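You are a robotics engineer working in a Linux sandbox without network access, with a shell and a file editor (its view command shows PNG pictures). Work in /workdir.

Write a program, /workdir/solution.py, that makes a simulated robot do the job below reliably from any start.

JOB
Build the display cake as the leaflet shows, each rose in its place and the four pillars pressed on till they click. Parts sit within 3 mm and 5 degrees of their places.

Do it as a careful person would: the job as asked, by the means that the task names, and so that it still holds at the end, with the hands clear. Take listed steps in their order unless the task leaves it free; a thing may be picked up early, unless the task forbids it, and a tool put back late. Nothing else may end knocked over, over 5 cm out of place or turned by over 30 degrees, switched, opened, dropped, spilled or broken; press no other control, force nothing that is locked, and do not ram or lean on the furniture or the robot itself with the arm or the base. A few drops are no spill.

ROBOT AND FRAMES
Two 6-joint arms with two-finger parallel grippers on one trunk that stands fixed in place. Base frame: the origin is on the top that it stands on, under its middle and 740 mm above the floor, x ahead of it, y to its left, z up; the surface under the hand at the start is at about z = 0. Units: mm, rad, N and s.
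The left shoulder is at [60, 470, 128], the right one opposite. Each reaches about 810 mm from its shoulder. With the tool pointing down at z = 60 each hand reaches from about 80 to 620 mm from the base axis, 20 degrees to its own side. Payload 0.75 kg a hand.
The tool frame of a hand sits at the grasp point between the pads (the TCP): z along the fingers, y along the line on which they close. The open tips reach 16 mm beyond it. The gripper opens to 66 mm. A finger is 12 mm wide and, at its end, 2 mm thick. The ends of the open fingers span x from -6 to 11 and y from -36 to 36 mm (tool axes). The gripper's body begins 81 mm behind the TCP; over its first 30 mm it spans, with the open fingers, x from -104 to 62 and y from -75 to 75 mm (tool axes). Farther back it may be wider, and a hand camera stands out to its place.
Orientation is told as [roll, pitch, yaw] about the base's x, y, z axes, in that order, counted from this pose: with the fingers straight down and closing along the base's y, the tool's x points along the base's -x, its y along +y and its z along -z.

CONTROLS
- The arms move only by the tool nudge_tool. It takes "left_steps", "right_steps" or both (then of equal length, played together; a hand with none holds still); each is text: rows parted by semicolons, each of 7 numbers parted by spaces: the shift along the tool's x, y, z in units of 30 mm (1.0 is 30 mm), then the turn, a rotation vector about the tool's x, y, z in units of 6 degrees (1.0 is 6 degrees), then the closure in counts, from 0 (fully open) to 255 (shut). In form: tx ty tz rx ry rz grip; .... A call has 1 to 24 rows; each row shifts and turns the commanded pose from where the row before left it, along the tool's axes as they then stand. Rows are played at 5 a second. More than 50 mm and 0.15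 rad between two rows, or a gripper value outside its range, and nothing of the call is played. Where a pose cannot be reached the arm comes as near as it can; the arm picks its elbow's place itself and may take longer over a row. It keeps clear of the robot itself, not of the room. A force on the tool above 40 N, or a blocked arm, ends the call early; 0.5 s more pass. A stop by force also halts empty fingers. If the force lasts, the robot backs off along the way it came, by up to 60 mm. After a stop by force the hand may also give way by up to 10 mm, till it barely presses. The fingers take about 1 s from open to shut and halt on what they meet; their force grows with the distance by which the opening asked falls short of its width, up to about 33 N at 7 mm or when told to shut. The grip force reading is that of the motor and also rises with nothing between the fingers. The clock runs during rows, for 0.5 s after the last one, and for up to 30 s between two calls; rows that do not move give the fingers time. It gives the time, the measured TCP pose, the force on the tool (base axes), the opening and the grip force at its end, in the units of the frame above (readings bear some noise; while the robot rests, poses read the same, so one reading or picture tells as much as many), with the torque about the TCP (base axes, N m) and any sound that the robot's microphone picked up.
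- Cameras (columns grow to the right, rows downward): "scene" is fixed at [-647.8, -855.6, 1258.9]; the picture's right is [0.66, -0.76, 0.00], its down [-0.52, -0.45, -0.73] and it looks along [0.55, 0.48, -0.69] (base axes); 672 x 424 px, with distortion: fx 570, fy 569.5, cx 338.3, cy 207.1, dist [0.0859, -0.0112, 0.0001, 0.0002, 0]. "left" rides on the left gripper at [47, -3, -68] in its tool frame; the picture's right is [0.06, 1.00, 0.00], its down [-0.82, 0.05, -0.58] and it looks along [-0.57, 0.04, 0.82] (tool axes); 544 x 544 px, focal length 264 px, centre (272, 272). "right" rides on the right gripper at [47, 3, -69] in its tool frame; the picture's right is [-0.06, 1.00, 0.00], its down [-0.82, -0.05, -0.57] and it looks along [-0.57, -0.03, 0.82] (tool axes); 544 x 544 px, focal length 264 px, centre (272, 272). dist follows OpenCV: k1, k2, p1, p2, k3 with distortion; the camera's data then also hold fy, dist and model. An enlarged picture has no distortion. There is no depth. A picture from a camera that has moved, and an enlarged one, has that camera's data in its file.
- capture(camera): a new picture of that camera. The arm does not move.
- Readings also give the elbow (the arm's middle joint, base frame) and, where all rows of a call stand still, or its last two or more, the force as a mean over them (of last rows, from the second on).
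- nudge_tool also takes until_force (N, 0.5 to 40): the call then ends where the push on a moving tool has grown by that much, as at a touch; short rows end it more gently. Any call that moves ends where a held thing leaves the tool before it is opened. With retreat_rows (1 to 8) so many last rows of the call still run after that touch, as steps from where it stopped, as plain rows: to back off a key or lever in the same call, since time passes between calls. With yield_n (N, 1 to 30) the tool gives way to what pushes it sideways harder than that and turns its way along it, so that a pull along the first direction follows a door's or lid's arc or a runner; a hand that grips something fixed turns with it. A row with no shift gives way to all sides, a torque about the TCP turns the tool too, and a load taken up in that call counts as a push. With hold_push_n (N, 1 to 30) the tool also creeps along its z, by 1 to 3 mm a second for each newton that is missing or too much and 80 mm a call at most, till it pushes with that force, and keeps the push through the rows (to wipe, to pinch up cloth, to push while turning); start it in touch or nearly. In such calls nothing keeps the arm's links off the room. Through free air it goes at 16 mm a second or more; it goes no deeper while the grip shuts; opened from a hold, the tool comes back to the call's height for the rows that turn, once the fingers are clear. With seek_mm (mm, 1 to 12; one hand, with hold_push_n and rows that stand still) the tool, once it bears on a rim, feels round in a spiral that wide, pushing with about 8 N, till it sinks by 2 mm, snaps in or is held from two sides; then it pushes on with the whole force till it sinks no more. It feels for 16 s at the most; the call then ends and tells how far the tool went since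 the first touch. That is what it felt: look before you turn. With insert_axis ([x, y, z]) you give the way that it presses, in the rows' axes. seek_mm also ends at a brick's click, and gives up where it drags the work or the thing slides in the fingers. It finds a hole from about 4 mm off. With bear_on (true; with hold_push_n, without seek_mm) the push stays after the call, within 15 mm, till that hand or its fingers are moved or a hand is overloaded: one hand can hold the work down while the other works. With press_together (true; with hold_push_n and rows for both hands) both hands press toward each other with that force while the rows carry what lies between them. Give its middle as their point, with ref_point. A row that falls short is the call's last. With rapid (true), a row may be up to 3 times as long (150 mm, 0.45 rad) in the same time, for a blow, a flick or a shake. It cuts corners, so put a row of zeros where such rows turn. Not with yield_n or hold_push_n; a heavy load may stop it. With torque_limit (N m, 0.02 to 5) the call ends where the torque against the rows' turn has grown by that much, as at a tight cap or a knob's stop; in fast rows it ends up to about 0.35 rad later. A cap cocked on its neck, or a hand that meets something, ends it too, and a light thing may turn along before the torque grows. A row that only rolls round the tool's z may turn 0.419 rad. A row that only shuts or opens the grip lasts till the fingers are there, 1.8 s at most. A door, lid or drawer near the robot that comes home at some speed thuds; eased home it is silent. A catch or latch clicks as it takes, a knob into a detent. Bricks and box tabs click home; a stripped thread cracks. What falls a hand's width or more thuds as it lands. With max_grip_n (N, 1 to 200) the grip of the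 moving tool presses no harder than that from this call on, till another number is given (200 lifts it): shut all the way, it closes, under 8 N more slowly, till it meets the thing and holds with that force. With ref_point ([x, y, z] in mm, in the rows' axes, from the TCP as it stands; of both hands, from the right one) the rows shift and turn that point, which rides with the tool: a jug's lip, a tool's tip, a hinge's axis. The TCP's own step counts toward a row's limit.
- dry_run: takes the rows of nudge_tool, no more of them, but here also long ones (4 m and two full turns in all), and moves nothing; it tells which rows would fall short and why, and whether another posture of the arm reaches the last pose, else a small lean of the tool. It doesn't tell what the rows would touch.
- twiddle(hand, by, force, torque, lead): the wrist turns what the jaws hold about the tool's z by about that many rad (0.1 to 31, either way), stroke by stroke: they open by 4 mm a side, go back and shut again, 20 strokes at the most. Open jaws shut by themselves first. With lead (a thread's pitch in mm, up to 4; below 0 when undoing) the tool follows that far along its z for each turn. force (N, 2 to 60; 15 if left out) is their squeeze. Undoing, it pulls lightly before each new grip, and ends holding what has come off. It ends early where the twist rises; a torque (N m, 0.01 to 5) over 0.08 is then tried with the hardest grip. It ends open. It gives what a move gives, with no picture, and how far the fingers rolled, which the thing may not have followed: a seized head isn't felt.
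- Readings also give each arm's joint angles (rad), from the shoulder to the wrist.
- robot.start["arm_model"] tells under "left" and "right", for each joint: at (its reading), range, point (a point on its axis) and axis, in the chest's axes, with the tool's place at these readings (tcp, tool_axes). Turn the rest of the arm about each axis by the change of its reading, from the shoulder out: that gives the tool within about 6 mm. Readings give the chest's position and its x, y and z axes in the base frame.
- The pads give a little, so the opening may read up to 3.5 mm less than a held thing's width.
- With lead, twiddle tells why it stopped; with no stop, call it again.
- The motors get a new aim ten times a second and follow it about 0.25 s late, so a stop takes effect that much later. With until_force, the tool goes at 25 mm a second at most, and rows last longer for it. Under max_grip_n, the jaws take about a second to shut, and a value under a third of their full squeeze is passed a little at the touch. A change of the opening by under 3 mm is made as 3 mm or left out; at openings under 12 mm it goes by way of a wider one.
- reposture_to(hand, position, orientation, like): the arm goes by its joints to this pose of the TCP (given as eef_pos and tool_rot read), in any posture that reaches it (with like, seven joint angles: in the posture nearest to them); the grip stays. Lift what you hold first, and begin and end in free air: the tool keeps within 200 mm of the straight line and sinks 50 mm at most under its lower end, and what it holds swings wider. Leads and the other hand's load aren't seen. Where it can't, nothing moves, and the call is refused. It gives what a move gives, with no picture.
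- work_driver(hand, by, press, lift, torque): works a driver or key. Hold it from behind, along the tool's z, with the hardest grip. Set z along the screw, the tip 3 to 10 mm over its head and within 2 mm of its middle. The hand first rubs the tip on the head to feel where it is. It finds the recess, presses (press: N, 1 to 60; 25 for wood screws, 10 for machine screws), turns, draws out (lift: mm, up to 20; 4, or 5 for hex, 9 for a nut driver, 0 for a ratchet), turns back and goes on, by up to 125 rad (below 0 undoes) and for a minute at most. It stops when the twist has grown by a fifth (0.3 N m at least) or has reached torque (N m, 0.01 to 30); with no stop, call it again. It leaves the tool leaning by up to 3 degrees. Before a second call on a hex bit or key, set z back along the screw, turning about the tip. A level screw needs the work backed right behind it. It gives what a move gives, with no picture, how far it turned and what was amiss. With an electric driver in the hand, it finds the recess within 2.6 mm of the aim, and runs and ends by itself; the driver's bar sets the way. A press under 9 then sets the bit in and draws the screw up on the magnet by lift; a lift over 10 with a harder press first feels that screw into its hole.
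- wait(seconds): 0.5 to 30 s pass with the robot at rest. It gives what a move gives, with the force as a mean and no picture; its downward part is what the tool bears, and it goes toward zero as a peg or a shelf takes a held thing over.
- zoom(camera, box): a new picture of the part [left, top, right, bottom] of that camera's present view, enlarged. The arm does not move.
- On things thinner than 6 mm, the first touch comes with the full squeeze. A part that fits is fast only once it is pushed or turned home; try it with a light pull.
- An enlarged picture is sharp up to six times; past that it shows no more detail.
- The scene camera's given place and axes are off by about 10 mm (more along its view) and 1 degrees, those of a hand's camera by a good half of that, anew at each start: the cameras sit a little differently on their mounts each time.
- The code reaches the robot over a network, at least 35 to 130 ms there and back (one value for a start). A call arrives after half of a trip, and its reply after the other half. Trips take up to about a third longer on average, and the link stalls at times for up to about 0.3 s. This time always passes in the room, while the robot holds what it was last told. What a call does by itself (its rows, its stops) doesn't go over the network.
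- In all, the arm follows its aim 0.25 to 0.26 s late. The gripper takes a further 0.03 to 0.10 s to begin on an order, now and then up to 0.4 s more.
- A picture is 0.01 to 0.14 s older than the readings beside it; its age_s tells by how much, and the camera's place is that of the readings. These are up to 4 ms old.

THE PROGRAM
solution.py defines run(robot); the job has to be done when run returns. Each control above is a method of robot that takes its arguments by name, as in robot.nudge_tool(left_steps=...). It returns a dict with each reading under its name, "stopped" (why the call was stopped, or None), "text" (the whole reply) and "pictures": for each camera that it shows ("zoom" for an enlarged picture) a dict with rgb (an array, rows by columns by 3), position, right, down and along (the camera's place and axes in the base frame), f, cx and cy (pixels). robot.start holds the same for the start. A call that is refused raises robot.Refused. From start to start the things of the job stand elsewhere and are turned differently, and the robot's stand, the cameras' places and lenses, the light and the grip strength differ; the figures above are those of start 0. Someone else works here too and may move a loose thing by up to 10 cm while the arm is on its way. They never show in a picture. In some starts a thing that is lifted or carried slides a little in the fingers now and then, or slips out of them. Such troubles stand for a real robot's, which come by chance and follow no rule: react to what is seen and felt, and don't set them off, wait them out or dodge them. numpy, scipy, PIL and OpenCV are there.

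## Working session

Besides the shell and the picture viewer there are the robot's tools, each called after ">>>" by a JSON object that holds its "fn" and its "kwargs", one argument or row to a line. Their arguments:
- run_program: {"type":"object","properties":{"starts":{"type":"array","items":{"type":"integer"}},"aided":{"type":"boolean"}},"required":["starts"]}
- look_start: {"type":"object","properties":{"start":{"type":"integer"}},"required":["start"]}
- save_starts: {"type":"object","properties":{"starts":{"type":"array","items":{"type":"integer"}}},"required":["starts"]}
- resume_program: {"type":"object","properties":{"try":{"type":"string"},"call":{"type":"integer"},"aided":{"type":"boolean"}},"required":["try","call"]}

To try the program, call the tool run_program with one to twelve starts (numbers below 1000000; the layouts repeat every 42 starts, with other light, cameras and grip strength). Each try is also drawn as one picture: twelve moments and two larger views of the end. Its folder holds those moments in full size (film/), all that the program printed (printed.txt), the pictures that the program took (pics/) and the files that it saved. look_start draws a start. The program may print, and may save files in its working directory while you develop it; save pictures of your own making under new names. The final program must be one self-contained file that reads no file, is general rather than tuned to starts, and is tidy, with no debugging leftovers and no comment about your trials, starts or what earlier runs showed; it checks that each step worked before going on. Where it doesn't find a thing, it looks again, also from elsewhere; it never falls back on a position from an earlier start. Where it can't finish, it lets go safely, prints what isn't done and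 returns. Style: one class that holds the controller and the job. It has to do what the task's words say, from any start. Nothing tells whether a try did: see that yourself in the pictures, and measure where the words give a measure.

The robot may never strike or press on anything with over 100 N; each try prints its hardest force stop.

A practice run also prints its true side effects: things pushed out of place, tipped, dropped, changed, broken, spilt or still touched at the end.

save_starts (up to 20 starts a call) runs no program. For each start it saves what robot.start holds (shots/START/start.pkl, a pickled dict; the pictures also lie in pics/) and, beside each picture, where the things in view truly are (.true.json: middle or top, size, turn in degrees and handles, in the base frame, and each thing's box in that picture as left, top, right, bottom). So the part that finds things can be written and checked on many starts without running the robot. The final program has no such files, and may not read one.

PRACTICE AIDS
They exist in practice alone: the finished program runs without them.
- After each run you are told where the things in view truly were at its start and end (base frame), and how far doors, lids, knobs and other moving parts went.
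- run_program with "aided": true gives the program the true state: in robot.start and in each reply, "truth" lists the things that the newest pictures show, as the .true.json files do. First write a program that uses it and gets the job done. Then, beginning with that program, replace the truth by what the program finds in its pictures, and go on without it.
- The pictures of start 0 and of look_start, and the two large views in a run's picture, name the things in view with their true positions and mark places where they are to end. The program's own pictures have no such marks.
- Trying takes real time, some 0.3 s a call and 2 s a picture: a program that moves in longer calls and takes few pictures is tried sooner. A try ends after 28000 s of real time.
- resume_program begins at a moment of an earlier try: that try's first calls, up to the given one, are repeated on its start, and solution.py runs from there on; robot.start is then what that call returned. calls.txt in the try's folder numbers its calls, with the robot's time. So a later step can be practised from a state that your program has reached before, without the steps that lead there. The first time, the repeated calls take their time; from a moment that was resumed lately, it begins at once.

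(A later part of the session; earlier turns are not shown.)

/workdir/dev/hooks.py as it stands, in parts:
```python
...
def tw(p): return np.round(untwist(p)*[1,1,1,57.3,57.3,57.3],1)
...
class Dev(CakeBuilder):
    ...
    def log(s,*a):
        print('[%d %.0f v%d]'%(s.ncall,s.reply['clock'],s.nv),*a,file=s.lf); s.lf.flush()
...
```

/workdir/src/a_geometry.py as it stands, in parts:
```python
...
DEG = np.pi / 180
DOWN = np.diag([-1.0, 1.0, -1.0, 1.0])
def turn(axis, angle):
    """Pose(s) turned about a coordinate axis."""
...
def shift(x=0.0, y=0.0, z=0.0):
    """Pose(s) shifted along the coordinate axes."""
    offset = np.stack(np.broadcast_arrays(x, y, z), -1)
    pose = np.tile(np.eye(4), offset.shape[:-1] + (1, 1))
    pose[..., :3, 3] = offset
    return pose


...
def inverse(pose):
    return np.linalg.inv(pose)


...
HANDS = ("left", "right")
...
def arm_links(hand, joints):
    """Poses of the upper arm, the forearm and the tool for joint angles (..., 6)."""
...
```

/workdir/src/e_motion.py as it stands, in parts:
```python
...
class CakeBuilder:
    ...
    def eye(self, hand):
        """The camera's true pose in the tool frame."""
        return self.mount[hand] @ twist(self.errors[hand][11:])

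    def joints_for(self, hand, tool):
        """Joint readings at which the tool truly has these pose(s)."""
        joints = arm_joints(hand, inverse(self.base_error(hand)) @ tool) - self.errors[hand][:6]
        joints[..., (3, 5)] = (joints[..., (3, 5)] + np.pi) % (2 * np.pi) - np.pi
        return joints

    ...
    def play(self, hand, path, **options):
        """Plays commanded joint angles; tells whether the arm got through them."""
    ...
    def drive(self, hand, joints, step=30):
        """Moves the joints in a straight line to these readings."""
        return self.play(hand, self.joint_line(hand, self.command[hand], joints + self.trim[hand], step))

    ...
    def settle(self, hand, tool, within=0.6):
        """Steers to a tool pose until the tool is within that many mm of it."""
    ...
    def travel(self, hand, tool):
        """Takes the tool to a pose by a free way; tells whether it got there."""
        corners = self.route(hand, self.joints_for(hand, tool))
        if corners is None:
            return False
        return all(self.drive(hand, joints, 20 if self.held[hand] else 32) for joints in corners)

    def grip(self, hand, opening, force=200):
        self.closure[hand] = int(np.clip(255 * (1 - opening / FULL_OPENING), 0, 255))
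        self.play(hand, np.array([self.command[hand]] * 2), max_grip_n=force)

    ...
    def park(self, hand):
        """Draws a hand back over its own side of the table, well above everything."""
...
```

```bash
cd /workdir; cat src/f_survey.py src/h_job.py dev/hooks.py; cat dev/mk.sh dev/x3.py dev/off.py
```

```text
    # --- getting to know the table

    def prepare(self):
        """Finds the cake and calibrates both arms on it, keeping high above the unknown table."""
        self.things += [thing("unknown", np.eye(4), [box("none", (-100, 700), (-700, 700), (0, 125))]),
                        thing("unknown", shift(x=395) @ turn(Y, LEAFLET_LEAN),
                              [box("none", (0, 200), (-700, 700), (0, 310))])]
        sightings = []
        for hand in HANDS:
            self.grip(hand, FULL_OPENING)
            self.park(hand)
        for hand in HANDS:
            for x, y in ((310, 0), (240, 80), (380, -80), (240, -80), (380, 80)):
                tools = self.aims(hand, (x, y, 60), *grid([330, 380], [55, 70], SIDE[hand] * np.r_[30:80:15], [0], [5]))
                if self.travel(hand, tools[self.strain(hand, tools, 25).argmin()]):
                    self.sight_cake(self.look(hand), sightings)
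                if any(s.hand == hand for s in sightings):
                    break
            if not (self.cake and self.calibrate(hand, sightings) and self.park(hand)):
                return False
        self.things.append(self.cake)
        self.built.append(self.cake)
        return True

    def known(self, *kinds):
        return [item for item in self.things if item.kind in kinds]

    def forget(self, items):
        self.things = [item for item in self.things if not among(item, items)]

    def on_table(self, points):
        return np.all((points[..., :2] > self.table[0] + 15) & (points[..., :2] < self.table[1] - 15), -1)

    def take_viewpoint(self, hand, point, distance, elevation, azimuth=(-180, 180), pitch=(0, 10), across=None,
                       clear=20, skip=()):
        """Moves a hand to where its camera has a free sight, clear mm wide, of a point.

        The ranges are in mm and degrees; across is an azimuth to look square to, as far as can be.
        """
        low, high = np.transpose([distance, elevation, azimuth, (-40, 40), pitch])
        drawn = self.random.uniform(low, high, (900, 5)).T
        tools = self.aims(hand, point, *drawn)
        costs = self.strain(hand, tools, 10) + 0.3 * length((self.joints_for(hand, tools) - self.joints[hand])
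                                                            * JOINT_WEIGHT)
        if across is not None:
            costs += 1.5 * np.cos((drawn[2] - across) * DEG) ** 2
        good = np.argsort(costs)[:min(np.isfinite(costs).sum(), 150)]
        if not len(good):
            return False
        costs = costs[good] + 3 * self.blocked(hand, tools[good], point, clear, skip)
        return any(self.travel(hand, tool) for tool in tools[good[np.argsort(costs)[:3]]])

    def blocked(self, hand, tools, point, clear, skip):
        """How far (0 to 1 and more) things and the other arm reach into the sight of a point."""
        eyes = (tools @ self.eye(hand))[:, :3, 3]
        share = np.linspace(0.08, 0.9, 20)
        line, radii = point + share[:, None] * (eyes - point)[:, None], clear * (1 - share)
        others, sizes = self.other_balls(hand)
        arm = (cdist(line.reshape(-1, 3), others[sizes > 0]) - sizes[sizes > 0]).min(1).reshape(len(eyes), -1)
        gaps = self.thing_gaps(line, radii, [*skip, *self.known("unknown")]) + [(arm - radii).min(1)]
        return np.sum(np.maximum(-np.array(gaps), 0), 0) / clear

    def overview(self, hand, x, y):
        """A wide view of the table round a point, or None."""
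        if self.take_viewpoint(hand, np.array([x, y, 20.0]), (310, 380), (60, 88), pitch=(8, 18), clear=80):
            self.rest(0.5)
            return self.look(hand)
        return None

    def loose(self, *kinds):
        return [item for item in self.known(*kinds or LOOSE) if not among(item, self.built)]

    def missing(self, kind):
        return LOOSE[kind].count - len(self.known(kind)) - sum(bool(h) and h.kind == kind for h in self.held.values())

    def collect(self, views):
        """Adds to the known things all the missing ones that these views show."""
        for kind in filter(self.missing, LOOSE):
            masked = [self.mask(view, skip=self.known("unknown")) for view in views]
            found = [fit for i, view in enumerate(masked)
                     for fit in spot(view, masked[:i] + masked[i + 1:], kind, 0, self.on_table)]
            for fit in sorted(found, key=lambda fit: -fit.score):
                middle = middle_of(SHAPES[kind], fit.pose)
                if self.missing(kind) and all(length(middle - middle_of(item.shape, item.pose)) > 18
                                              for item in self.loose()):
                    self.things.append(thing(kind, fit.pose))

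    def review(self, views):
        """Brings the loose things up to date with views: someone may have moved them."""
        for item in self.loose():
            middle = middle_of(item.shape, item.pose)
            masked = [self.mask(view, middle, [item]) for view in views
                      if abs(project(view, middle)[0] / len(view.rgb) - 0.5).max() < 0.5]
            masked = [view for view in masked if shows(view, item.shape, item.pose)]
            if masked:
                fit = judge(masked, item.kind, item.pose, ON_SURFACE)
                item.pose = fit.pose
                if fit.score < 0.5:
                    self.forget([item])
        self.collect(views)

    def survey(self):
        """Finds the table's edges, the leaflet and the loose things."""
        views = []
        for hand in HANDS:
            for x, y in ((140, 140), (190, 340), (400, 400), (450, 190)):
                views.append(self.overview(hand, x, -SIDE[hand] * y))
            self.park(hand)
        views = [self.mask(view, skip=self.known("unknown")) for view in views if view]
        self.table = table_limits(views)
        leaflet = spot_leaflet(views, self.cake.pose[X, 3], self.table[1, X] - 60)
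        if leaflet is None:
            return False
        self.things.append(thing("leaflet", leaflet))
        self.collect(views)
        self.forget(self.known("unknown"))
        return True

    def read_leaflet(self):
        """The order of the small roses, or None."""
        leaflet = self.known("leaflet")[0]
        panel = carry(leaflet.pose, [(0, -105, 55)])[0]
        hand = "left" if panel[Y] > 0 else "right"
        facing = heading(leaflet.pose) / DEG
        for _ in range(5):
            if self.take_viewpoint(hand, panel, (220, 330), (25, 55), (facing - 35, facing + 35), clear=50,
                                   skip=[leaflet]):
                order = read_rose_order(self.look(hand, panel, 200), leaflet.pose)
                if order:
                    return order
        return None


    # --- the job

    def add(self, kind, place):
        """Puts a part of a kind in its place (in the cake's frame); tells whether it sits there."""
        for _ in range(6):
            if not self.loose(kind):
                self.search(self.cake.pose[:3, 3])
            if not self.loose(kind):
                return False
            seat = self.cake.pose @ place
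            items = self.loose(kind)
            if len(items) > 1:
                moves = [self.best_move(item, item.pose, seat, True) for item in items]
                items = [items[np.argmin([move.cost if move else 1e9 for move in moves])]]
            point = items[0].pose[:3, 3]
            item = self.inspect(items[0])
            self.search(point)
            move = item and self.plan(item, seat)
            if not (move and self.pick(item, move)):
                continue
            if not move.is_final:
                self.put_down(move.hand, move.target)
                continue
            item = self.fit_part(move.hand, inverse(self.cake.pose) @ move.target)
            if item:
                self.built.append(item)
                return True
        return False

    def steps(self, order):
        """The leaflet's steps: which part goes where, in the cake's frame."""
        yield "red rose", shift(z=PLATE_TOP - STEM)
        for kind, socket in zip(order, SOCKETS):
            yield kind, shift(*socket, TIER_TOP + 0.75 - STEM)
        for peg in sorted(PEGS, key=lambda peg: -length(carry(self.cake.pose, [(*peg, 0)])[0] - SHOULDER["right"])):
            yield "pillar", shift(*peg, PLATE_TOP)
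        yield "upper plate", shift(z=PLATE_TOP + PILLAR_HEIGHT - PIN)
        yield "top tier", shift(z=PLATE_TOP + PILLAR_HEIGHT + UPPER_PLATE)
        yield "topper", shift(z=PLATE_TOP + PILLAR_HEIGHT + UPPER_PLATE + TOP_TIER - PLUG)


# ======================= development hooks
import pickle, time, traceback, os
np.set_printoptions(precision=2,suppress=True,linewidth=220)
def brief(pose):
    z=pose[:3,Z]; return '%s tilt %.1f az %.0f head %.1f'%(np.round(pose[:3,3],1),np.arccos(np.clip(z[2],-1,1))/DEG,np.arctan2(z[1],z[0])/DEG,heading(pose)/DEG)
def tw(p): return np.round(untwist(p)*[1,1,1,57.3,57.3,57.3],1)
def traced(name,show=lambda s,r,*a,**k:r,pre=None):
    def f(s,*a,**k):
        if pre: s.log('>',name,pre(s,*a,**k))
        t=time.process_time(); r=getattr(CakeBuilder,name)(s,*a,**k); t=time.process_time()-t
        s.log(name,show(s,r,*a,**k),'(%.0fs cpu)'%t if t>5 else ''); return r
    return f
class Dev(CakeBuilder):
    def __init__(s,robot,load=None):
        s.lf=open('log.txt','w'); s.nv=0; s.ncall=-1; os.makedirs('views',exist_ok=True); s.trace=[]
        if load:
            state,start=pickle.load(open(load,'rb')); s.claim=dict.fromkeys(HANDS); s.lens={h:start['pictures'][h] for h in HANDS}
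            s.built=[state['cake']]; vars(s).update(state); s.robot=robot; s.ncall-=1; s.note(robot.start)
            for t in s.things+[h for h in s.held.values() if h]:
                if t.kind in SHAPES: t.shape=SHAPES[t.kind]
        else: super().__init__(robot)
        s.t0=time.time()
    def log(s,*a):
        print('[%d %.0f v%d]'%(s.ncall,s.reply['clock'],s.nv),*a,file=s.lf); s.lf.flush()
    def note(s,reply):
        super().note(reply); s.ncall+=1
        if hasattr(s,'command'): s.trace.append((s.ncall,dict(s.command),dict(s.joints),{k:v for k,v in reply.items() if k!='pictures'}))
        lines=[l for l in reply['text'].split('\n') if not l.startswith(('left_','right_','chest','clock')) and 'joints allow' not in l]
        if reply.get('stopped') or any(w in reply['text'] for w in ('out of reach','sound','click','thud','heard')): s.log('NOTE',reply.get('stopped'),lines)
    def look(s,hand,point=None,width=None):
        v=super().look(hand,point,width); s.ncall+=1; v.id=s.nv; s.nv+=1
        d=dict(vars(v)); d['rgb']=np.round(v.rgb/s.balance[hand]).astype(np.uint8); d['balance']=s.balance[hand]; d['state']=s.state()
        pickle.dump(d,open('views/%03d.pkl'%v.id,'wb')); return v
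    def state(s):
        d={k:v for k,v in vars(s).items() if k not in('robot','lf','reply','trace')}
        d['lens']={h:{**l,'rgb':np.zeros((len(l['rgb']),0))} for h,l in s.lens.items()}; return d
    def save(s,name): pickle.dump((s.state(),{'pictures':s.state()['lens']}),open(name+'.pkl','wb')); s.log('SAVED',name)
    def sight_cake(s,view,sightings):
        n=len(sightings); super().sight_cake(view,sightings); s.sightings=sightings
        if len(sightings)==n: s.log('cake not seen',view.hand)
        else: sightings[-1].id=view.id
    def travel(s,hand,tool):
        ok=super().travel(hand,tool)
        if not ok: s.log('travel failed',hand,tool[:3,3])
        return ok
    def report_cal(s):
        top=shift(z=PLATE_TOP)
        for h in HANDS:
            r=np.array([untwist(inverse(s.cake.pose@top)@s.tool(h,x.joints)@s.eye(h)@x.cake@top) for x in s.sightings if x.hand==h])
            e=s.errors[h]; s.log(h,len(r),'rms',np.sqrt((r**2).mean(0))*[1,1,1,1e3,1e3,1e3],'off',e[:6]/DEG,'cam',e[11:14],e[14:]/DEG)
        s.log('cake',brief(s.cake.pose))
    def report_things(s):
        for t in s.known(*LOOSE,'leaflet'): s.log('  ',t.kind,np.round(middle_of(t.shape,t.pose)),brief(t.pose))
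    def prepare(s):
        r=super().prepare(); s.log('prepare',r); s.report_cal(); s.save('cal'); return r
    def survey(s):
        r=super().survey(); s.log('survey',r,s.table.ravel()); s.report_things(); s.save('survey'); return r
    def add(s,kind,place):
        n=len(s.built); s.save('step%d'%n); s.log('=====',kind); s.place=place; r=super().add(kind,place); s.log('add',kind,r); return r
    def review(s,views):
        before=s.loose(); super().review(views)
        for t in before:
            if not among(t,s.things): s.log('  lost',t.kind,brief(t.pose))
        for t in s.loose():
            if not among(t,before): s.log('  found',t.kind,brief(t.pose))
    read_leaflet=traced('read_leaflet')
    inspect=traced('inspect',lambda s,r,i:r and brief(r.pose))
    plan=traced('plan',lambda s,r,*a:r and (r.hand,r.is_final,round(r.cost,2),'grip',brief(r.grip),'target',brief(r.target)))
    pick=traced('pick',lambda s,r,i,m:(r,s.opening[m.hand],s.reply[m.hand+'_gripper_force']))
    watch=traced('watch')
    lower=traced('lower',lambda s,r,h,seat,*a:(round(r,1),tw(inverse(seat)@s.tool(h)@s.held[h].pose),s.force[h]))
    press=traced('press',lambda s,r,h,seat,*a:(r,tw(inverse(seat)@s.tool(h)@s.held[h].pose),s.force[h]))
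    def measure_in_hand(s,hand):
        p=s.held[hand].pose; r=super().measure_in_hand(hand); s.log('in hand',r,'moved',tw(inverse(p)@s.held[hand].pose),'open',s.opening[hand]); return r
    def measure_over_cake(s,hands,item,pose):
        cake=s.cake.pose; r=super().measure_over_cake(hands,item,pose); off=inverse(s.cake.pose@s.place)@r[0]
        s.log('over cake q=%.2f'%r[1],'at',np.round(off[:3,3],1),'lean',np.round(off[:2,Z]/DEG,1),'head %.1f'%(heading(off)/DEG),'surprise',tw(inverse(pose)@r[0]),'cake moved',tw(inverse(cake)@s.cake.pose)[[0,1,5]]); return r
def run(robot):
    c=Dev(robot,globals().get('LOAD'))
    try: experiment(c)
    except Exception: c.log(traceback.format_exc()); print(traceback.format_exc()[-600:])
    c.log('real time',time.time()-c.t0,'cpu',time.process_time()); pickle.dump(c.trace,open('trace.pkl','wb')); c.save('end')
#!/bin/bash
cd /workdir; cat src/[a-h]_*.py dev/hooks.py dev/$1.py > solution.py; python -m py_compile solution.py
LOAD='/workdir/runs/013_start0/survey.pkl'
def experiment(c):
    order=c.read_leaflet() or SMALL_ROSES
    for kind,place in list(c.steps(order))[:2]: c.add(kind,place)
import sys,pickle,glob,json,time
exec(''.join(open(f).read() for f in sorted(glob.glob('/workdir/src/[a-h]_*.py'))))
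np.set_printoptions(precision=2,suppress=True,linewidth=200)
from PIL import Image
def mkview(P):
    return Record(pose=camera_pose(P),f=P['f'],centre=np.array([P['cx'],P['cy']]),rgb=P['rgb'].astype(np.float32),hidden=np.zeros(P['rgb'].shape[:2],bool))
def mkctl(state):
    for t in state['things']+[h for h in state['held'].values() if h]:
        if t.kind in SHAPES: t.shape=SHAPES[t.kind]
    state.setdefault('claim',dict.fromkeys(HANDS)); state.setdefault('built',[state['cake']])
    c=CakeBuilder.__new__(CakeBuilder); vars(c).update(state); c.robot=Record(start=pickle.load(open('/workdir/shots/0/start.pkl','rb'))); return c
def loadview(run,i):
    d=pickle.load(open('/workdir/runs/%s/views/%03d.pkl'%(run,i),'rb')); c=mkctl(d.pop('state')); v=Record(**d)
    if not isinstance(v.joints,dict): v.joints={**c.joints,v.hand:v.joints}; v.openings=dict(c.opening)
    v.rgb=v.rgb*v.balance; v.hidden=np.zeros(v.rgb.shape[:2],bool); return c,v
def overlay(view,items,reach=1,k=1,flip=True,text=''):
    im=cv2.resize(np.clip(view.rgb,0,255).astype(np.uint8),None,fx=k,fy=k,interpolation=cv2.INTER_AREA if k<1 else cv2.INTER_CUBIC)
    hid=cv2.resize(view.hidden.astype(np.uint8),None,fx=k,fy=k)>0
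    im[hid&~ndimage.binary_erosion(hid)]=(80,80,255)
    for shape,pose in items:
        e=find_edges(view,shape,pose,reach); u=project(view,carry(pose,e.points))[0]; g=edge_gaps(e,pose)
        for p,f,gg,n in zip(u,e.found,g,0.2*reach+0.3*e.size+e.slack):
            cv2.circle(im,tuple(int(v) for v in (p*k-.5)*16),14,(0,255,0) if f and abs(gg)<2*n else (255,0,255) if f else (255,255,0),-1,cv2.LINE_AA,4)
    im=np.ascontiguousarray(im[::-1,::-1] if flip else im); cv2.putText(im,str(text),(3,14),0,.45,(255,255,0),1); return im
def sheet(ims,out='/workdir/v/a.png',cols=3):
    h=max(i.shape[0] for i in ims); w=max(i.shape[1] for i in ims); W=np.zeros((h*((len(ims)+cols-1)//cols),w*min(cols,len(ims)),3),np.uint8)
    for i,im in enumerate(ims): W[i//cols*h:i//cols*h+im.shape[0],i%cols*w:i%cols*w+im.shape[1]]=im
    Image.fromarray(W).save(out)
def sup_gaps(e,shape,pose):
    g=np.zeros(len(e.points))
    for i in set(e.pieces):
        m=e.pieces==i; u=project(e.view,carry(pose,shape[i].points))[0]
        g[m]=((e.normals[m]@u.T).max(1)-np.sum(e.spots[m]*e.normals[m],1))*e.size[m]
    return g
def fit_shape(groups,build,par,spread,reaches=(2,1.5,1,1,.6,.6),fixed=(),sig=3,verbose=True):
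    """groups: list of [views,pose]; optimises par (dict) and poses"""
    keys=[k for k in par if k not in fixed]; p0=dict(par); spread=np.array(spread,float); org=[g[1] for g in groups]; st=[np.zeros(6) for g in groups]
    def P(i,x):
        m=shift(*org[i][:3,3]); return m@twist(x*spread)@inverse(m)@org[i]
    for reach in reaches:
        sh=build(par); shs=[build({**par,k:par[k]+1e-2}) for k in keys]
        H=np.eye(len(keys))/sig**2; g=np.array([par[k]-p0[k] for k in keys])/sig**2; back=[]; meds=[]
        for i,(views,_) in enumerate(groups):
            E=[find_edges(v,sh,P(i,st[i]),reach) for v in views]; N=[.2*reach+.3*e.size+e.slack for e in E]
            res=lambda s,x:np.concatenate([(sup_gaps(e,s,P(i,x))/n)[e.found] for e,n in zip(E,N)])
            r=res(sh,st[i])
            J=np.stack([(res(sh,st[i]+d)-r)/1e-4 for d in np.eye(6)*1e-4]+[(res(s,st[i])-r)/1e-2 for s in shs],1)
            w=1/(1+r**2); A=J.T@(J*w[:,None]); b=J.T@(w*r); A[:6,:6]+=np.eye(6); b[:6]+=st[i]
            Ai=np.linalg.inv(A[:6,:6]); H+=A[6:,6:]-A[6:,:6]@Ai@A[:6,6:]; g+=b[6:]-A[6:,:6]@Ai@b[:6]; back.append((Ai,A[:6,6:],b[:6]))
            meds.append(np.median(abs(np.concatenate([(sup_gaps(e,sh,P(i,st[i]))/e.size)[e.found] for e in E]))))
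        dx=-np.linalg.solve(H,g)
        for k,v in zip(keys,dx): par[k]+=v
        for i,(Ai,B,b) in enumerate(back):
            st[i]=st[i]-Ai@(b+B@dx); groups[i][1]=P(i,st[i])
    if verbose: print(' '.join('%s=%.2f(%.2f)'%(k,par[k],s) for k,s in zip(keys,np.sqrt(np.diag(np.linalg.inv(H))))),'| med px %.2f'%np.median(meds))
    return par
```

```bash
cd /workdir; cat src/g_handling.py
```

```text
    # --- finding a part

    def near_hand(self, point):
        return "left" if point[Y] > -40 else "right"

    def inspect(self, item):
        """Looks closely at a loose thing from two sides and finds it afresh; None if it isn't there."""
        point = middle_of(item.shape, item.pose)
        hand, views = self.near_hand(point), []
        self.park(OTHER[hand])
        for elevation in ((65, 85), (40, 58)):
            if self.take_viewpoint(hand, point, (200, 250), elevation, clear=30, skip=[item]):
                self.rest(0.5)
                views.append(self.look(hand, point, 200 + span_of(item.shape) / 2))
        self.forget([item])
        self.review(views)
        return min((other for other in self.loose(item.kind) if length(middle_of(other.shape, other.pose) - point) < 30),
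                   key=lambda other: length(middle_of(other.shape, other.pose) - point), default=None)

    def search(self, point):
        """Looks over the table, first round a point, until no thing is missing."""
        places = [(x, y) for x in (140, 300, 480) for y in (-440, -220, 0, 220, 420)]
        for x, y in [point[:2]] + sorted(places, key=lambda place: length(place - point[:2])):
            if not any(self.missing(kind) for kind in LOOSE):
                break
            hand = self.near_hand((x, y))
            self.park(OTHER[hand])
            view = self.overview(hand, x, y)
            if view:
                self.review([view])

    # --- choosing a grip

    def grip_costs(self, hand, kind, ways, pose, lift, skip):
        """How awkward it is to hold a part at a pose, and lifted from it, for each way and spin."""
        tools = pose @ np.array([way.tools for way in ways])
        options = dict(opening=min(ways[0].width + 2 * FINGER_ROOM, FULL_OPENING), skip=skip)
        costs = self.strain(hand, tools, **options)
        free = np.isfinite(costs)
        if free.any():
            costs[free] += 0.5 * self.strain(hand, shift(z=lift) @ tools[free], **options)
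        return costs

    def best_move(self, item, source, target, is_final):
        """The best hand and grip to take a part from one pose to another, or None."""
        handling, moves = HANDLING[item.kind], []
        ways = [way for way in handling.grips if way.is_final or not is_final]
        for hand in HANDS:
            taking = self.grip_costs(hand, item.kind, ways, source, LIFT, [item])
            usable = np.isfinite(taking.min(1))
            if not usable.any():
                continue
            kept = list(itertools.compress(ways, usable))
            putting = self.grip_costs(hand, item.kind, kept, target, handling.depth + HOVER, [item])
            for way, take, put in zip(kept, taking[usable], putting):
                grip = way.tools[take.argmin()]
                moves.append(Record(hand=hand, width=way.width, grip=grip, is_final=is_final,
                                    target=target @ way.tools[put.argmin()] @ inverse(grip),
                                    cost=way.cost + take.min() + put.min()))
        return min((move for move in moves if np.isfinite(move.cost)), key=lambda move: move.cost, default=None)

    def plan(self, item, seat):
        """The next move for a part: straight to its seat, or first to a better pose on the table."""
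        direct = self.best_move(item, item.pose, seat, True)
        if direct:
            return direct
        rests = resting(item.kind, HANDLING[item.kind].rest)
        balls, plans = shape_balls(item.shape), []
        for tries in range(400):
            place = self.random.uniform((120, -420), (480, 420))
            pose = shift(*place) @ rests[self.random.integers(len(rests))]
            if (place[Y] * item.pose[Y, 3] < 0 and tries < 200
                    or np.min([[FAR]] + self.thing_gaps(carry(pose, balls[:, :3])[None], balls[:, 3], [item])) < FAR):
                continue
            second = self.best_move(item, pose, seat, True)
            first = second and self.best_move(item, item.pose, pose, False)
            if first:
                first.cost += second.cost
                plans.append(first)
            if len(plans) == 5:
                break
        return min(plans, key=lambda move: move.cost, default=None)

    # --- picking up

    def holds(self, hand):
        """Whether the fingers are still about as far apart as the held part is wide."""
        return -5 < self.opening[hand] - self.held[hand].width < 5

    def pick(self, item, move):
        """Picks a part up and tells whether it is in the hand."""
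        hand, middle = move.hand, middle_of(item.shape, item.pose)
        self.park(OTHER[hand])
        self.grip(hand, move.width + 2 * FINGER_ROOM)
        above = shift(z=LIFT) @ item.pose @ move.grip
        if not (self.travel(hand, above) and self.settle(hand, above, 3)):
            return False
        view = self.mask(self.look(hand, middle, 2 * span_of(item.shape)), middle, [item])
        fit = judge([view], item.kind, item.pose, (3, 3, 0.5, 0.01, 0.01, 0.05))
        if fit.score < 0.5:
            return False
        item.pose = fit.pose
        tool = item.pose @ move.grip
        if not (all(self.settle(hand, shift(z=height) @ tool, 3) for height in (22, 8)) and self.settle(hand, tool, 0.8)):
            self.steer(hand, above)
            return False
        self.grip(hand, 0, HANDLING[item.kind].squeeze)
        self.held[hand] = Record(kind=item.kind, shape=item.shape, width=move.width,
                                 pose=inverse(self.tool(hand)) @ item.pose)
        self.forget([item])
        if self.holds(hand) and self.steer(hand, above) and self.holds(hand) and self.measure_in_hand(hand):
            return True
        self.let_go(hand)
        return False

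    def measure_in_hand(self, hand):
        """Finds how the part sits in the fingers, from the hand's own camera."""
        held, tool = self.held[hand], self.tool(hand)
        view = self.look(hand, middle_of(held.shape, tool @ held.pose), 2 * span_of(held.shape))
        view = self.mask(view, skip=[held, *self.things])
        tool = self.tool(hand, view.joints[hand])
        fits = []
        for angle in (0, 15, -15, 30, -30):
            fits.append(fit_pose([view], held.shape, tool @ turn(Y, angle * DEG) @ held.pose,
                                 (2, 2, 2, 0.1, 0.1, 0.1), (5, 3, 2, 1, 0.7)))
            if fits[-1][1] > 0.7:
                break
        pose, quality = max(fits, key=lambda fit: fit[1])
        held.pose = inverse(tool) @ pose
        return quality > 0.4 and quality

    def let_go(self, hand):
        """Opens the fingers and lifts them clear; returns the part where it then should be."""
        held, tool = self.held[hand], self.tool(hand)
        self.held[hand] = None
        self.grip(hand, held.width + 2 * FINGER_ROOM)
        self.steer(hand, shift(z=LIFT) @ tool)
        item = thing(held.kind, tool @ held.pose)
        self.things.append(item)
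        return item

    def put_down(self, hand, pose):
        """Lays the held part on the table."""
        tool = pose @ inverse(self.held[hand].pose)
        if self.travel(hand, shift(z=LIFT) @ tool) and self.measure_in_hand(hand):
            tool = pose @ inverse(self.held[hand].pose)
            for height in (20, 6, 0):
                self.settle(hand, shift(z=height) @ tool, 1.5)
        self.let_go(hand)

    # --- fitting a part

    def register(self, views):
        """Finds the cake, with all that is on it, in views, and corrects the views' poses by it."""
        shape = merged(self.built, self.cake.pose)
        masked = [self.mask(view, self.cake.pose[:3, 3] + (0, 0, PLATE_TOP), self.built) for view in views]
        pose, _ = fit_pose(masked, shape, self.cake.pose, (2, 2, 0.01, 1e-4, 1e-4, 0.015), (3, 2, 1))
        moved = standing(pose) @ inverse(self.cake.pose)
        for item in self.built:
            item.pose = moved @ item.pose
        for view, clear in zip(views, masked):
            seen, _ = fit_pose([clear], shape, self.cake.pose, (0.6, 0.6, 0.6, 0.003, 0.003, 0.003), (1.5, 1, 0.6))
            view.pose = self.cake.pose @ inverse(seen) @ view.pose

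    def measure_over_cake(self, hands, item, pose):
        """A part's pose over the cake as the hands' cameras see it, and the fit's quality."""
        self.rest(1.0)
        middle = middle_of(item.shape, pose)
        aim = (middle + np.r_[pose[:2, 3], PLATE_TOP]) / 2
        views = [self.look(hand, aim, 150 + middle[Z] - PLATE_TOP) for hand in hands]
        self.register(views)
        masked = [self.mask(view, middle, [item]) for view in views]
        return (*fit_pose(masked, item.shape, pose, (2, 2, 2, 0.06, 0.06, 0.06), (4, 2, 1, 0.6)), views[0])

    def measure_held(self, hand, hands):
        held = self.held[hand]
        pose, quality, view = self.measure_over_cake(hands, held, self.tool(hand) @ held.pose)
        held.pose = inverse(self.tool(hand, view.joints[hand])) @ pose
        return quality > 0.5

    def watch(self, hand, seat):
        """Brings the other hand's camera to where it sees the held part from the side; tells if it could."""
        held = self.held[hand]
        tool = seat @ inverse(held.pose)
        self.claim[hand] = list(self.joints_for(hand, shift(z=[-10, 15, LIFT + 10]) @ tool))
        point = seat[:3, 3] + (0, 0, HANDLING[held.kind].depth + 8)
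        own = heading(tool @ self.eye(hand) @ turn(Y, -90 * DEG)) / DEG
        done = self.take_viewpoint(OTHER[hand], point, (150, 240), (8, 35), across=own, clear=25, skip=[self.cake])
        self.claim[hand] = None
        return done

    def lower(self, hand, seat, heights):
        """Lowers the held part through these heights over its seat; returns the height that it reached."""
        held = self.held[hand]
        for height in heights:
            self.steer(hand, shift(z=height) @ seat @ inverse(held.pose))
            reached = (inverse(seat) @ self.tool(hand) @ held.pose)[Z, 3]
            if reached - height > 4 or not self.holds(hand):
                break
        return reached

    def fit_part(self, hand, place):
        """Fits the held part to a place (in the cake's frame); returns the part once it is let go there."""
        held = self.held[hand]
        handling = HANDLING[held.kind]

        def seat():
            return self.cake.pose @ place

        def hover(height, within):
            return self.settle(hand, shift(z=handling.depth + height) @ seat() @ inverse(held.pose), within)

        if not self.travel(hand, shift(z=handling.depth + HOVER) @ seat() @ inverse(held.pose)):
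            return None
        hands = [hand, OTHER[hand]] if self.watch(hand, seat()) else [hand]
        for _ in range(4):
            hover(12, 2)
            self.measure_held(hand, hands)
            hover(4, 0.6)
            self.measure_held(hand, hands)
            hover(2.5, 0.5)
            trim = self.trim[hand]
            reached = self.lower(hand, seat(), np.r_[handling.depth:0:-3, 0, 0])
            self.trim[hand] = trim
            if reached < handling.depth - 4:
                self.press(hand, seat(), handling.press)
                self.measure_held(hand, hands)
                break
        item = self.let_go(hand)
        item.pose, quality, _ = self.measure_over_cake(hands, item, item.pose)
        return item

    def press(self, hand, seat, force):
        """Presses the held part down with up to this force, or until it clicks, and eases off again."""
        start = self.command[hand]
        for push in np.linspace(0, force, int(force / 4) + 2)[1:]:
            goal = self.joints_for(hand, shift(z=-push) @ seat @ inverse(self.held[hand].pose)) + self.trim[hand]
            if not self.play(hand, np.array([goal, goal])) or "click" in self.reply["text"]:
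                break
        self.play(hand, np.linspace(self.command[hand], self.joints[hand] + self.trim[hand], 4)[1:])
```

```bash
cd /workdir; cat dev/x4.py dev/t22.py dev/t23.py dev/ed.py; ls runs; cat runs/014_start0/log.txt | cut -c1-260 | head -50
```

```text
def experiment(c):
    r=c.robot.zoom(camera='left',box=[0,0,544,544]); c.log(list(r),r['text'])
    out=[]; rng=np.random.default_rng(1); hand='left'
    c.table=np.array([(-300.,-900),(900,900)])
    while len(out)<420:
        mode=len(out)%3
        if mode==0: a=rng.uniform(-100,30)*DEG; p=SHOULDER[hand][:2]+rng.uniform(110,230)*np.array([np.cos(a),np.sin(a)])
        elif mode==1: a=rng.uniform(-40,90)*DEG; p=rng.uniform(70,220)*np.array([np.cos(a),np.sin(a)])
        else: a=rng.uniform(-70,30)*DEG; p=SHOULDER[hand][:2]+rng.uniform(130,260)*np.array([np.cos(a),np.sin(a)])
        tool=shift(*p,rng.uniform(15,60))@turn(Z,rng.uniform(-np.pi,np.pi))@turn(Y,rng.uniform(-50,50)*DEG)@DOWN
        q=c.joints_for(hand,tool[None]); g=c.gaps(hand,q)
        if g[0,0]<0 or g[1,0]<0 or not -15<g[2:].min()<28: continue
        # approach from a free pose
        away=unit(np.r_[np.array([300,200])-p,60]); up=shift(*(away*110))@tool
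        qu=c.joints_for(hand,up[None])
        if c.gaps(hand,qu).min()<15: continue
        path=np.vstack([np.linspace(c.command[hand],qu[0],7)[1:],q])
        try: r=c.robot.dry_run(**c.rows(hand,path))
        except Exception as e: c.log(e); continue
        out.append((mode,up,tool,r['text']))
        if len(out)<6: c.log(list(r),r['text'])
    pickle.dump(out,open('dry.pkl','wb'))
exec(open('/workdir/dev/off.py').read())
import re
D=pickle.load(open('/workdir/runs/015_start0/dry.pkl','rb'))
c=mkctl(pickle.load(open('/workdir/runs/015_start0/end.pkl','rb'))[0]); hand='left'
B=[];F=[]
for mode,up,tool,t in D:
    if 'every row' in t: F.append(tool)
    elif "meet the robot's body" in t and 'short: row 7 ' in t:
        d=float(re.search(r'short by ([\d.]+)',t).group(1)); B.append(shift(*(unit(up[:3,3]-tool[:3,3])*d))@tool)
def info(T):
    q=c.joints_for(hand,np.array(T)); cen,rad=c.balls(hand,q); g=[]
    for sh in (TRUNK[0],ARM_BASES[0],ARM_BASES[1]): g.append(depth_outside(sh,cen)-rad)
    links = len(FORE_BALLS) + len(UPPER_BALLS)
    own=(length(cen[:, :-links - 3, None] - cen[:, None, -links:])- rad[:-links - 3, None] - rad[-links:]).min(2)+8
    return np.stack([x.min(1) for x in g+[own]],1),np.stack([x.argmin(1) for x in g+[own]],1),q
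if __name__=='__main__':
  g,a,q=info(B); gf,af,qf=info(F)
  for k in range(4):
    m=g.argmin(1)==k; mf=gf.argmin(1)==k
    print(k,m.sum(),'boundary pct',np.percentile(g[m,k],[0,10,50,90,100]) if m.any() else None,'free',mf.sum(),np.percentile(gf[mf,k],[0,10,50]) if mf.any() else None)
    for b in sorted(set(np.maximum(a[m,k],43))): print('    ball',b,(HAND_BALLS[b-44] if 44<=b<44+len(HAND_BALLS) else ''),np.sort(g[m&(np.maximum(a[:,k],43)==b),k]).round(0)[::2])
exec(open('/workdir/dev/t22.py').read().split("if __name__")[0])
im=np.full((800,1200,3),255,np.uint8)
for x in range(0,1200,50): cv2.line(im,(x,0),(x,800),(225,225,225)); cv2.line(im,(0,x),(1200,x),(225,225,225))
for T,col in ((F,(0,170,0)),(B,(255,0,0))):
    g,a,q=info(T); cen,rad=c.balls(hand,q)
    for i in range(len(T)):
        k=g[i].argmin()
        if k in (1,2) and g[i,k]<35:
            p=cen[i,a[i,k]]-np.r_[SHOULDER[hand][:2],0]; r=length(p[:2])-rad[a[i,k]]; xy=unit(p[:2])*r
            cv2.circle(im,(int(r*2.5),int(750-p[2]*2.5)),3,col,-1 if k==1 else 1)
            cv2.circle(im,(int(800+xy[0]*2.5),int(400-xy[1]*2.5)),3,col,-1 if k==1 else 1)
Image.fromarray(im).save('/workdir/v/a.png')
def sub(f,a,b,n=1):
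    f='/workdir/'+f; s=open(f).read(); assert s.count(a)>=1,(f,a); open(f,'w').write(s.replace(a,b) if n==0 else s.replace(a,b,n))
def cut(f,a,b,new):
    f='/workdir/'+f; s=open(f).read(); i=s.index(a); j=s.index(b,i) if b else len(s); open(f,'w').write(s[:i]+new+s[j:])
002_start1
003_start1
004_start1
005_start0
006_start0
007_start0
008_start0
008_start2
009_start0
010_start0
011_start2
012_start0
012_start13
012_start5
013_start0
013_start13
013_start2
013_start5
014_start0
015_start0
[110 194 v31] read_leaflet ['pink rose', 'yellow rose', 'white rose'] 
[110 194 v31] SAVED step1
[110 194 v31] ===== red rose
[117 203 v33]   found red rose [491.2 242.7  18.8] tilt 90.7 az -88 head 91.4
[117 203 v33] inspect [491.2 242.7  18.8] tilt 90.7 az -88 head 91.4 
[117 203 v33] plan ('left', True, np.float64(3.78), 'grip', '[-4.9  0.  34.4] tilt 125.0 az 0 head 180.0', 'target', '[300.5   3.3  70. ] tilt 0.0 az 117 head -134.6') 
[139 227 v35] in hand 0.9585798816568047 moved [ 0.7  0.2 -0.4 -0.7 -0.3 -0.4] open 35.0
[139 227 v35] pick (True, 35.0, 6.4) 
[143 240 v35] watch True 
[148 244 v37] over cake q=0.94 at [ 2.1  1.6 28.4] lean [-0.2  0.3] head -135.0 surprise [-2.5  1.3 -0.6  0.4 -0.3 -0. ] cake moved [ 0.5  0.2 -0. ]
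[153 247 v39] over cake q=0.93 at [ 2.4  0.8 18.9] lean [0.3 0.2] head -134.9 surprise [-1.9  0.5 -1.4 -0.2 -0.4  0.1] cake moved [-0.1 -0.  -0. ]
[163 256 v39] lower (np.float64(0.7), array([ 1.3, -0.1,  0.7,  0.1, -0.2, -0.2]), array([ 1.7, -3.7,  3.4])) 
[165 259 v39] press (None, array([ 1.9,  0.2,  0.8,  0.1, -0.3, -0. ]), array([-0.8,  2. ,  0.7])) 
[168 260 v41] over cake q=0.82 at [ 0.7 -0.8  0.3] lean [-0.2  0.2] head -135.1 surprise [-1.9  0.9 -0.5  0.2  0.2 -0. ] cake moved [ 0.1 -0.   0. ]
[173 265 v43] over cake q=0.87 at [ 0.8 -0.3  0.2] lean [-0.3 -0.4] head -134.8 surprise [-2.2  0.5 -0.6 -0.4  0.3  0.1] cake moved [ 0.  -0.2 -0.1]
[173 265 v43] add red rose True
[173 265 v43] SAVED step2
[173 265 v43] ===== pink rose
[181 282 v45]   found pink rose [ 91.  337.2   0.2] tilt 0.2 az -153 head 5.1
[181 282 v45] inspect [ 91.  337.2   0.2] tilt 0.2 az -153 head 5.1 
[181 282 v45] plan ('left', True, np.float64(3.38), 'grip', '[ 1.7 -1.7 36.6] tilt 160.0 az 135 head -45.0', 'target', '[232.2  56.5  66.8] tilt 0.0 az 55 head 15.3') 
[189 294 v46] NOTE None ["left hand out of reach, approached as far as the arm can: row 1 (row 1: the arm would meet the robot's body; short by 4.0 mm and 0.0 rad)"]
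[190 295 v46] pick (False, 44.1, 0.0) 
[197 308 v48]   found pink rose [ 91.  337.4   0.4] tilt 0.3 az -166 head -3.6
[197 308 v48] inspect [ 91.  337.4   0.4] tilt 0.3 az -166 head -3.6 
[197 308 v48] plan ('left', True, np.float64(3.29), 'grip', '[ 2.1 -1.2 36.6] tilt 160.0 az 150 head -30.0', 'target', '[232.2  56.5  66.8] tilt 0.0 az -58 head 0.3') 
[204 317 v49] NOTE None ["left hand out of reach, approached as far as the arm can: row 2 (row 2: the arm would meet the robot's body; short by 6.0 mm and 0.0 rad)"]
[205 319 v49] pick (False, 44.1, 0.0) 
[212 330 v51]   found pink rose [ 91.1 337.4   0.4] tilt 0.3 az -150 head -5.7
[212 330 v51] inspect [ 91.1 337.4   0.4] tilt 0.3 az -150 head -5.7 
[212 330 v51] plan ('left', True, np.float64(3.28), 'grip', '[ 2.1 -1.2 36.6] tilt 160.0 az 150 head -30.0', 'target', '[232.2  56.5  66.8] tilt 0.0 az -58 head 0.3') 
[219 341 v52] NOTE None ["left hand out of reach, approached as far as the arm can: row 2 (row 2: the arm would meet the robot's body; short by 7.0 mm and 0.0 rad)"]
[220 342 v52] pick (False, 44.1, 0.0) 
[227 354 v54]   found pink rose [ 91.  337.5   0.2] tilt 0.3 az -117 head -4.8
[227 354 v54] inspect [ 91.  337.5   0.2] tilt 0.3 az -117 head -4.8 
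[227 354 v54] plan ('left', True, np.float64(3.28), 'grip', '[ 2.1 -1.2 36.6] tilt 160.0 az 150 head -30.0', 'target', '[232.2  56.5  66.8] tilt 0.0 az -58 head 0.3') 
[235 366 v55] NOTE None ["left hand out of reach, approached as far as the arm can: row 2 (row 2: the arm would meet the robot's body; short by 7.0 mm and 0.0 rad)"]
[236 367 v55] pick (False, 44.1, 0.0) 
[243 379 v57]   found pink rose [ 91.  337.2   0.3] tilt 0.1 az -121 head 3.1
[243 379 v57] inspect [ 91.  337.2   0.3] tilt 0.1 az -121 head 3.1 
[243 379 v57] plan ('left', True, np.float64(3.42), 'grip', '[ 2.1 -1.2 36.6] tilt 160.0 az 150 head -30.0', 'target', '[232.2  56.5  66.8] tilt 0.0 az -58 head 0.3') 
[250 389 v58] NOTE None ["left hand out of reach, approached as far as the arm can: row 1 (row 1: the arm would meet the robot's body; short by 7.0 mm and 0.0 rad)"]
[251 390 v58] pick (False, 44.1, 0.0) 
[258 403 v60]   found pink rose [ 91.  337.3   0.1] tilt 0.3 az -125 head -12.4
[258 403 v60] inspect [ 91.  337.3   0.1] tilt 0.3 az -125 head -12.4 
[258 403 v60] plan ('left', True, np.float64(3.42), 'grip', '[ 2.3 -0.6 36.6] tilt 160.0 az 165 head -15.0', 'target', '[232.2  56.5  66.8] tilt 0.0 az -6 head -14.7') 
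[263 413 v61] NOTE None ["left hand out of reach, approached as far as the arm can: row 3 (row 3: the arm would meet the robot's body; short by 5.0 mm and 0.0 rad)"]
[264 414 v61] pick (False, 44.1, 0.0) 
[264 414 v61] add pink rose False
[264 414 v61] real time 174.54311871528625 cpu 14.709706966
```

```bash
cd /workdir; python - <<'E'
import pickle,re,collections
D=pickle.load(open('runs/015_start0/dry.pkl','rb'))
C=collections.Counter(re.sub(r'[\d.]+','N',t) for *_,t in D)
for k,v in C.most_common(12): print(v,k[:700]); print()
E
head -c 1500 runs/015_start0/log.txt
```

```text
236 every row is in reach

79 left hand would fall short: row N (row N: the arm would meet the robot's body; short by N mm and N rad; no clear posture reaches the last pose from here)

34 left hand would fall short: row N (row N: the arm would meet the robot's body; short by N mm and N rad; no clear posture reaches the last pose from here; it does with the tool turned by [N, N, -N] rad about the base axes)

27 left hand would fall short: row N (row N: the arm would meet the robot's body; short by N mm and N rad; no clear posture reaches the last pose from here; it does with the tool turned by [-N, N, N] rad about the base axes)

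22 left hand would fall short: row N (row N: the arm would meet the robot's body; short by N mm and N rad; no clear posture reaches the last pose from here; it does with the tool turned by [N, N, N] rad about the base axes)

13 left hand would fall short: row N (row N: the arm would meet the robot's body; short by N mm and N rad; no clear posture reaches the last pose from here; it does with the tool turned by [-N, N, -N] rad about the base axes)

2 left hand would fall short: row N (row N: the arm would meet the robot's body; short by N mm and N rad; another posture of the arm reaches the last pose)

2 left hand would fall short: row N (row N: joint N at its end (N is at the shoulder); short by N mm and N rad; another posture of the arm reaches the last pose)

2 left hand would fall short: row N (row N: the arm would meet the robot's body; short by N mm and N rad; no clear posture reaches the last pose from here; it does with the tool turned by [-N, -N, N] rad about the base axes)

1 left hand would fall short: row N (row N: the arm would meet the robot's body; short by N mm and N rad; no clear posture reaches the last pose from here; it does with the tool turned by [N, -N, -N] rad about the base axes)

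1 left hand would fall short: row N (row N: the arm can't take that pose from this posture; short by N mm and N rad; no clear posture reaches the last pose from here; it does with the tool turned by [-N, N, -N] rad about the base axes)

1 left hand would fall short: row N, N (row N: the arm would meet the robot's body; short by N mm and N rad; no clear posture reaches the last pose from here)

[0 0 v0] ['stopped', 'text', '1.00 times; it has an f, cx and cy of its own', 'truth', 'pictures'] 1.00 times; it has an f, cx and cy of its own
[0 0 v0] ['stopped', 'text', 'every row is in reach', 'truth', 'pictures'] every row is in reach
[0 0 v0] ['stopped', 'text', 'every row is in reach', 'truth', 'pictures'] every row is in reach
[0 0 v0] ['stopped', 'text', 'left hand would fall short', 'truth', 'pictures'] left hand would fall short: row 7 (row 7: the arm would meet the robot's body; short by 36.0 mm and 0.0 rad; no clear posture reaches the last pose from here; it does with the tool turned by [0.052, 0.436, 0.297] rad about the base axes)
[0 0 v0] ['stopped', 'text', 'left hand would fall short', 'truth', 'pictures'] left hand would fall short: row 7 (row 7: the arm would meet the robot's body; short by 30.0 mm and 0.0 rad; no clear posture reaches the last pose from here; it does with the tool turned by [-0.367, 0.349, -0.122] rad about the base axes)
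[0 0 v0] ['stopped', 'text', 'every row is in reach', 'truth', 'pictures'] every row is in reach
[0 0 v0] real time 93.89635181427002 cpu 5.921108064
[0 0 v0] SAVED end
```

```bash
cd /workdir; ls runs/014_start0 runs/013_start0; cat > dev/t24.py <<'E'
exec(open('/workdir/dev/off.py').read())
def jac(hand,q):
    T=arm_links(hand,q)[2]; J=[]
    for d in np.eye(6)*1e-5:
        T2=arm_links(hand,q+d)[2]
        J.append(np.r_[(T2[:3,3]-T[:3,3])/1e3,Rotation.from_matrix(T2[:3,:3]@T[:3,:3].T).as_rotvec()]/1e-5)
    return np.array(J)
A=[];B=[]
for f in sys.argv[1:]:
    tr=pickle.load(open('/workdir/runs/%s/trace.pkl'%f,'rb'))
    for a,b in zip(tr,tr[1:]):
        for h in HANDS:
            cmd=b[1][h]; q=a[2][h]; r=a[3]
            if np.allclose(a[1][h],b[1][h]): continue
            W=np.r_[r[h+'_contact_force'],r[h+'_moment']]
            A.append(cmd-q); B.append(jac(h,q)@W)
A=np.array(A);B=np.array(B); print(len(A))
for j in range(6):
    m=abs(A[:,j])<0.15
    p=np.polyfit(A[m,j],B[m,j],1); print(j,p,'corr %.2f'%np.corrcoef(A[m,j],B[m,j])[0,1],'sd dq %.4f tau %.2f'%(A[m,j].std(),B[m,j].std()),'mean dq %.4f'%A[m,j].mean())
E
python dev/t24.py 014_start0
```

```text
runs/013_start0:
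cal.pkl
calls.txt
film
film.png
log.txt
pics
printed.txt
shots.pkl
solution.py
survey.pkl
views

runs/014_start0:
calls.txt
end.pkl
film
film.png
log.txt
pics
printed.txt
solution.py
step1.pkl
step2.pkl
trace.pkl
views
97
0 [-0.41 -0.01] corr -0.01 sd dq 0.0075 tau 0.35 mean dq -0.0029
1 [-21.23  -0.13] corr -0.39 sd dq 0.0104 tau 0.56 mean dq -0.0046
2 [-30.21  -0.05] corr -0.46 sd dq 0.0134 tau 0.88 mean dq -0.0016
3 [-4.96  0.  ] corr -0.17 sd dq 0.0070 tau 0.21 mean dq -0.0011
4 [-9.29  0.04] corr -0.14 sd dq 0.0098 tau 0.64 mean dq 0.0003
5 [-0.43 -0.  ] corr -0.17 sd dq 0.0091 tau 0.02 mean dq -0.0055
```

```bash
cd /workdir; python - <<'E'
import json,glob
f=glob.glob('shots/0/pics/*scene.true.json')[0]
for t in json.load(open(f)) if isinstance(json.load(open(f)),list) else json.load(open(f))['things']: print({k:t[k] for k in list(t)[:3]})
E
cat > dev/x5.py <<'E'
def experiment(c):
    hand='right'; c.grip(hand,0); out=[]
    c.park('left')
    for (x,y),lean,yaw in (((330,-150),45,60),((200,-200),30,0)):
        tool=shift(x,y,60)@turn(Z,yaw*DEG)@turn(Y,-lean*DEG)@DOWN
        c.log(c.travel(hand,shift(z=100)@tool),c.travel(hand,tool),c.settle(hand,tool,2))
        q0=c.joints[hand]
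        for dz in (30,45,55,62,70,78,86):
            c.play(hand,np.array([c.joints_for(hand,shift(z=-dz)@tool)+c.trim[hand]]*4))
            out.append((c.command[hand],c.joints[hand],c.reply[hand+'_contact_force'],c.reply[hand+'_moment']))
            c.log(dz,tw(c.tool(hand)@inverse(tool))[3:],c.tool(hand)[:3,3],c.force[hand],(c.command[hand]-c.joints[hand])*1e3)
            if c.force[hand][2]>28: break
        base=c.command[hand]
        for j in (0,3,4,5):
            for s in (1,-1):
                d=np.zeros(6); d[j]=s*0.03
                c.play(hand,np.array([base+d]*4))
                out.append((c.command[hand],c.joints[hand],c.reply[hand+'_contact_force'],c.reply[hand+'_moment']))
                c.log(j,s,c.tool(hand)[:3,3],c.force[hand],(c.command[hand]-c.joints[hand])*1e3)
        c.drive(hand,q0); c.travel(hand,shift(z=100)@tool)
    pickle.dump(out,open('press.pkl','wb'))
E
dev/mk.sh x5
```

```text
{'name': 'bottom tier', 'centre': [300.0, 0.0, 49.0], 'size': [250.0, 246.0, 98.0]}
{'name': 'red paste rose', 'centre': [493.0, 217.0, 18.0], 'size': [37.0, 37.0, 43.0]}
{'name': 'pink paste rose', 'centre': [93.0, 335.0, 18.0], 'size': [28.0, 28.0, 36.0]}
{'name': 'yellow paste rose', 'centre': [392.0, 319.0, 18.0], 'size': [28.0, 28.0, 36.0]}
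{'name': 'white paste rose', 'centre': [113.0, 167.0, 18.0], 'size': [28.0, 28.0, 36.0]}
{'name': 'upper plate', 'centre': [375.0, -215.0, 17.0], 'size': [134.0, 134.0, 34.0]}
{'name': 'top tier', 'centre': [381.0, 208.0, 24.0], 'size': [100.0, 100.0, 48.0]}
{'name': 'heart topper', 'centre': [441.0, 396.0, 31.0], 'size': [45.0, 42.0, 62.0]}
{'name': 'cake pillar', 'centre': [118.0, -69.0, 11.0], 'size': [24.0, 24.0, 75.0]}
{'name': 'cake pillar', 'centre': [356.0, -330.0, 11.0], 'size': [24.0, 24.0, 75.0]}
{'name': 'cake pillar', 'centre': [240.0, -383.0, 11.0], 'size': [24.0, 24.0, 75.0]}
{'name': 'cake pillar', 'centre': [166.0, -287.0, 11.0], 'size': [24.0, 24.0, 75.0]}
{'name': 'flower block', 'centre': [270.0, 275.0, 12.0], 'size': [240.0, 56.0, 24.0]}
{'name': 'display cake leaflet', 'centre': [558.0, -250.0, 133.0], 'size': [420.0, 193.0, 265.0]}
```

```bash
cd /workdir; sed -i 's/(((330,-150),45,60),((200,-200),30,0))/(((250,-205),35,30),((435,-350),10,0))/' dev/x5.py; dev/mk.sh x5
```

```text
(no output)
```

>>> {"fn": "run_program", "kwargs": {
  "starts": [0]
}}

```text
start 0: the program ran to its end; ended at 62 s after 44 calls; force stops 9, the hardest at 64 N; side effects: none; picture: runs/016_start0/film.png
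truly, at the start (base frame, mm): bottom tier middle [300.0, 0.0, 49.0], turned -90.0 degrees; red paste rose middle [493.0, 217.0, 18.0], turned -178.0 degrees; pink paste rose middle [93.0, 335.0, 18.0], turned 123.0 degrees; yellow paste rose middle [392.0, 319.0, 18.0], turned 120.0 degrees; white paste rose middle [113.0, 167.0, 18.0], turned 11.0 degrees; upper plate middle [375.0, -215.0, 17.0], turned -90.0 degrees; top tier middle [381.0, 208.0, 24.0], turned -85.0 degrees; heart topper middle [441.0, 396.0, 31.0], turned -65.0 degrees; cake pillar middle [118.0, -69.0, 11.0], turned 83.0 degrees; cake pillar middle [356.0, -330.0, 11.0], turned -90.0 degrees; cake pillar middle [240.0, -383.0, 11.0], turned 177.0 degrees; cake pillar middle [166.0, -287.0, 11.0], turned 112.0 degrees; flower block middle [270.0, 275.0, 12.0], turned -90.0 degrees; display cake leaflet middle [558.0, -250.0, 133.0], turned -91.0 degrees
truly, at the end (base frame, mm): bottom tier middle [300.0, 0.0, 49.0], turned -90.0 degrees; red paste rose middle [493.0, 217.0, 18.0], turned -178.0 degrees; pink paste rose middle [93.0, 335.0, 18.0], turned 123.0 degrees; yellow paste rose middle [392.0, 319.0, 18.0], turned 120.0 degrees; white paste rose middle [113.0, 167.0, 18.0], turned 11.0 degrees; upper plate middle [375.0, -215.0, 17.0], turned -90.0 degrees; top tier middle [381.0, 208.0, 24.0], turned -85.0 degrees; heart topper middle [441.0, 396.0, 31.0], turned -65.0 degrees; cake pillar middle [118.0, -69.0, 11.0], turned 83.0 degrees; cake pillar middle [356.0, -330.0, 11.0], turned -90.0 degrees; cake pillar middle [240.0, -383.0, 11.0], turned 177.0 degrees; cake pillar middle [166.0, -287.0, 11.0], turned 112.0 degrees; display cake leaflet middle [558.0, -250.0, 133.0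], turned -91.0 degrees; flower block middle [270.0, 275.0, 12.0], turned -90.0 degrees
```

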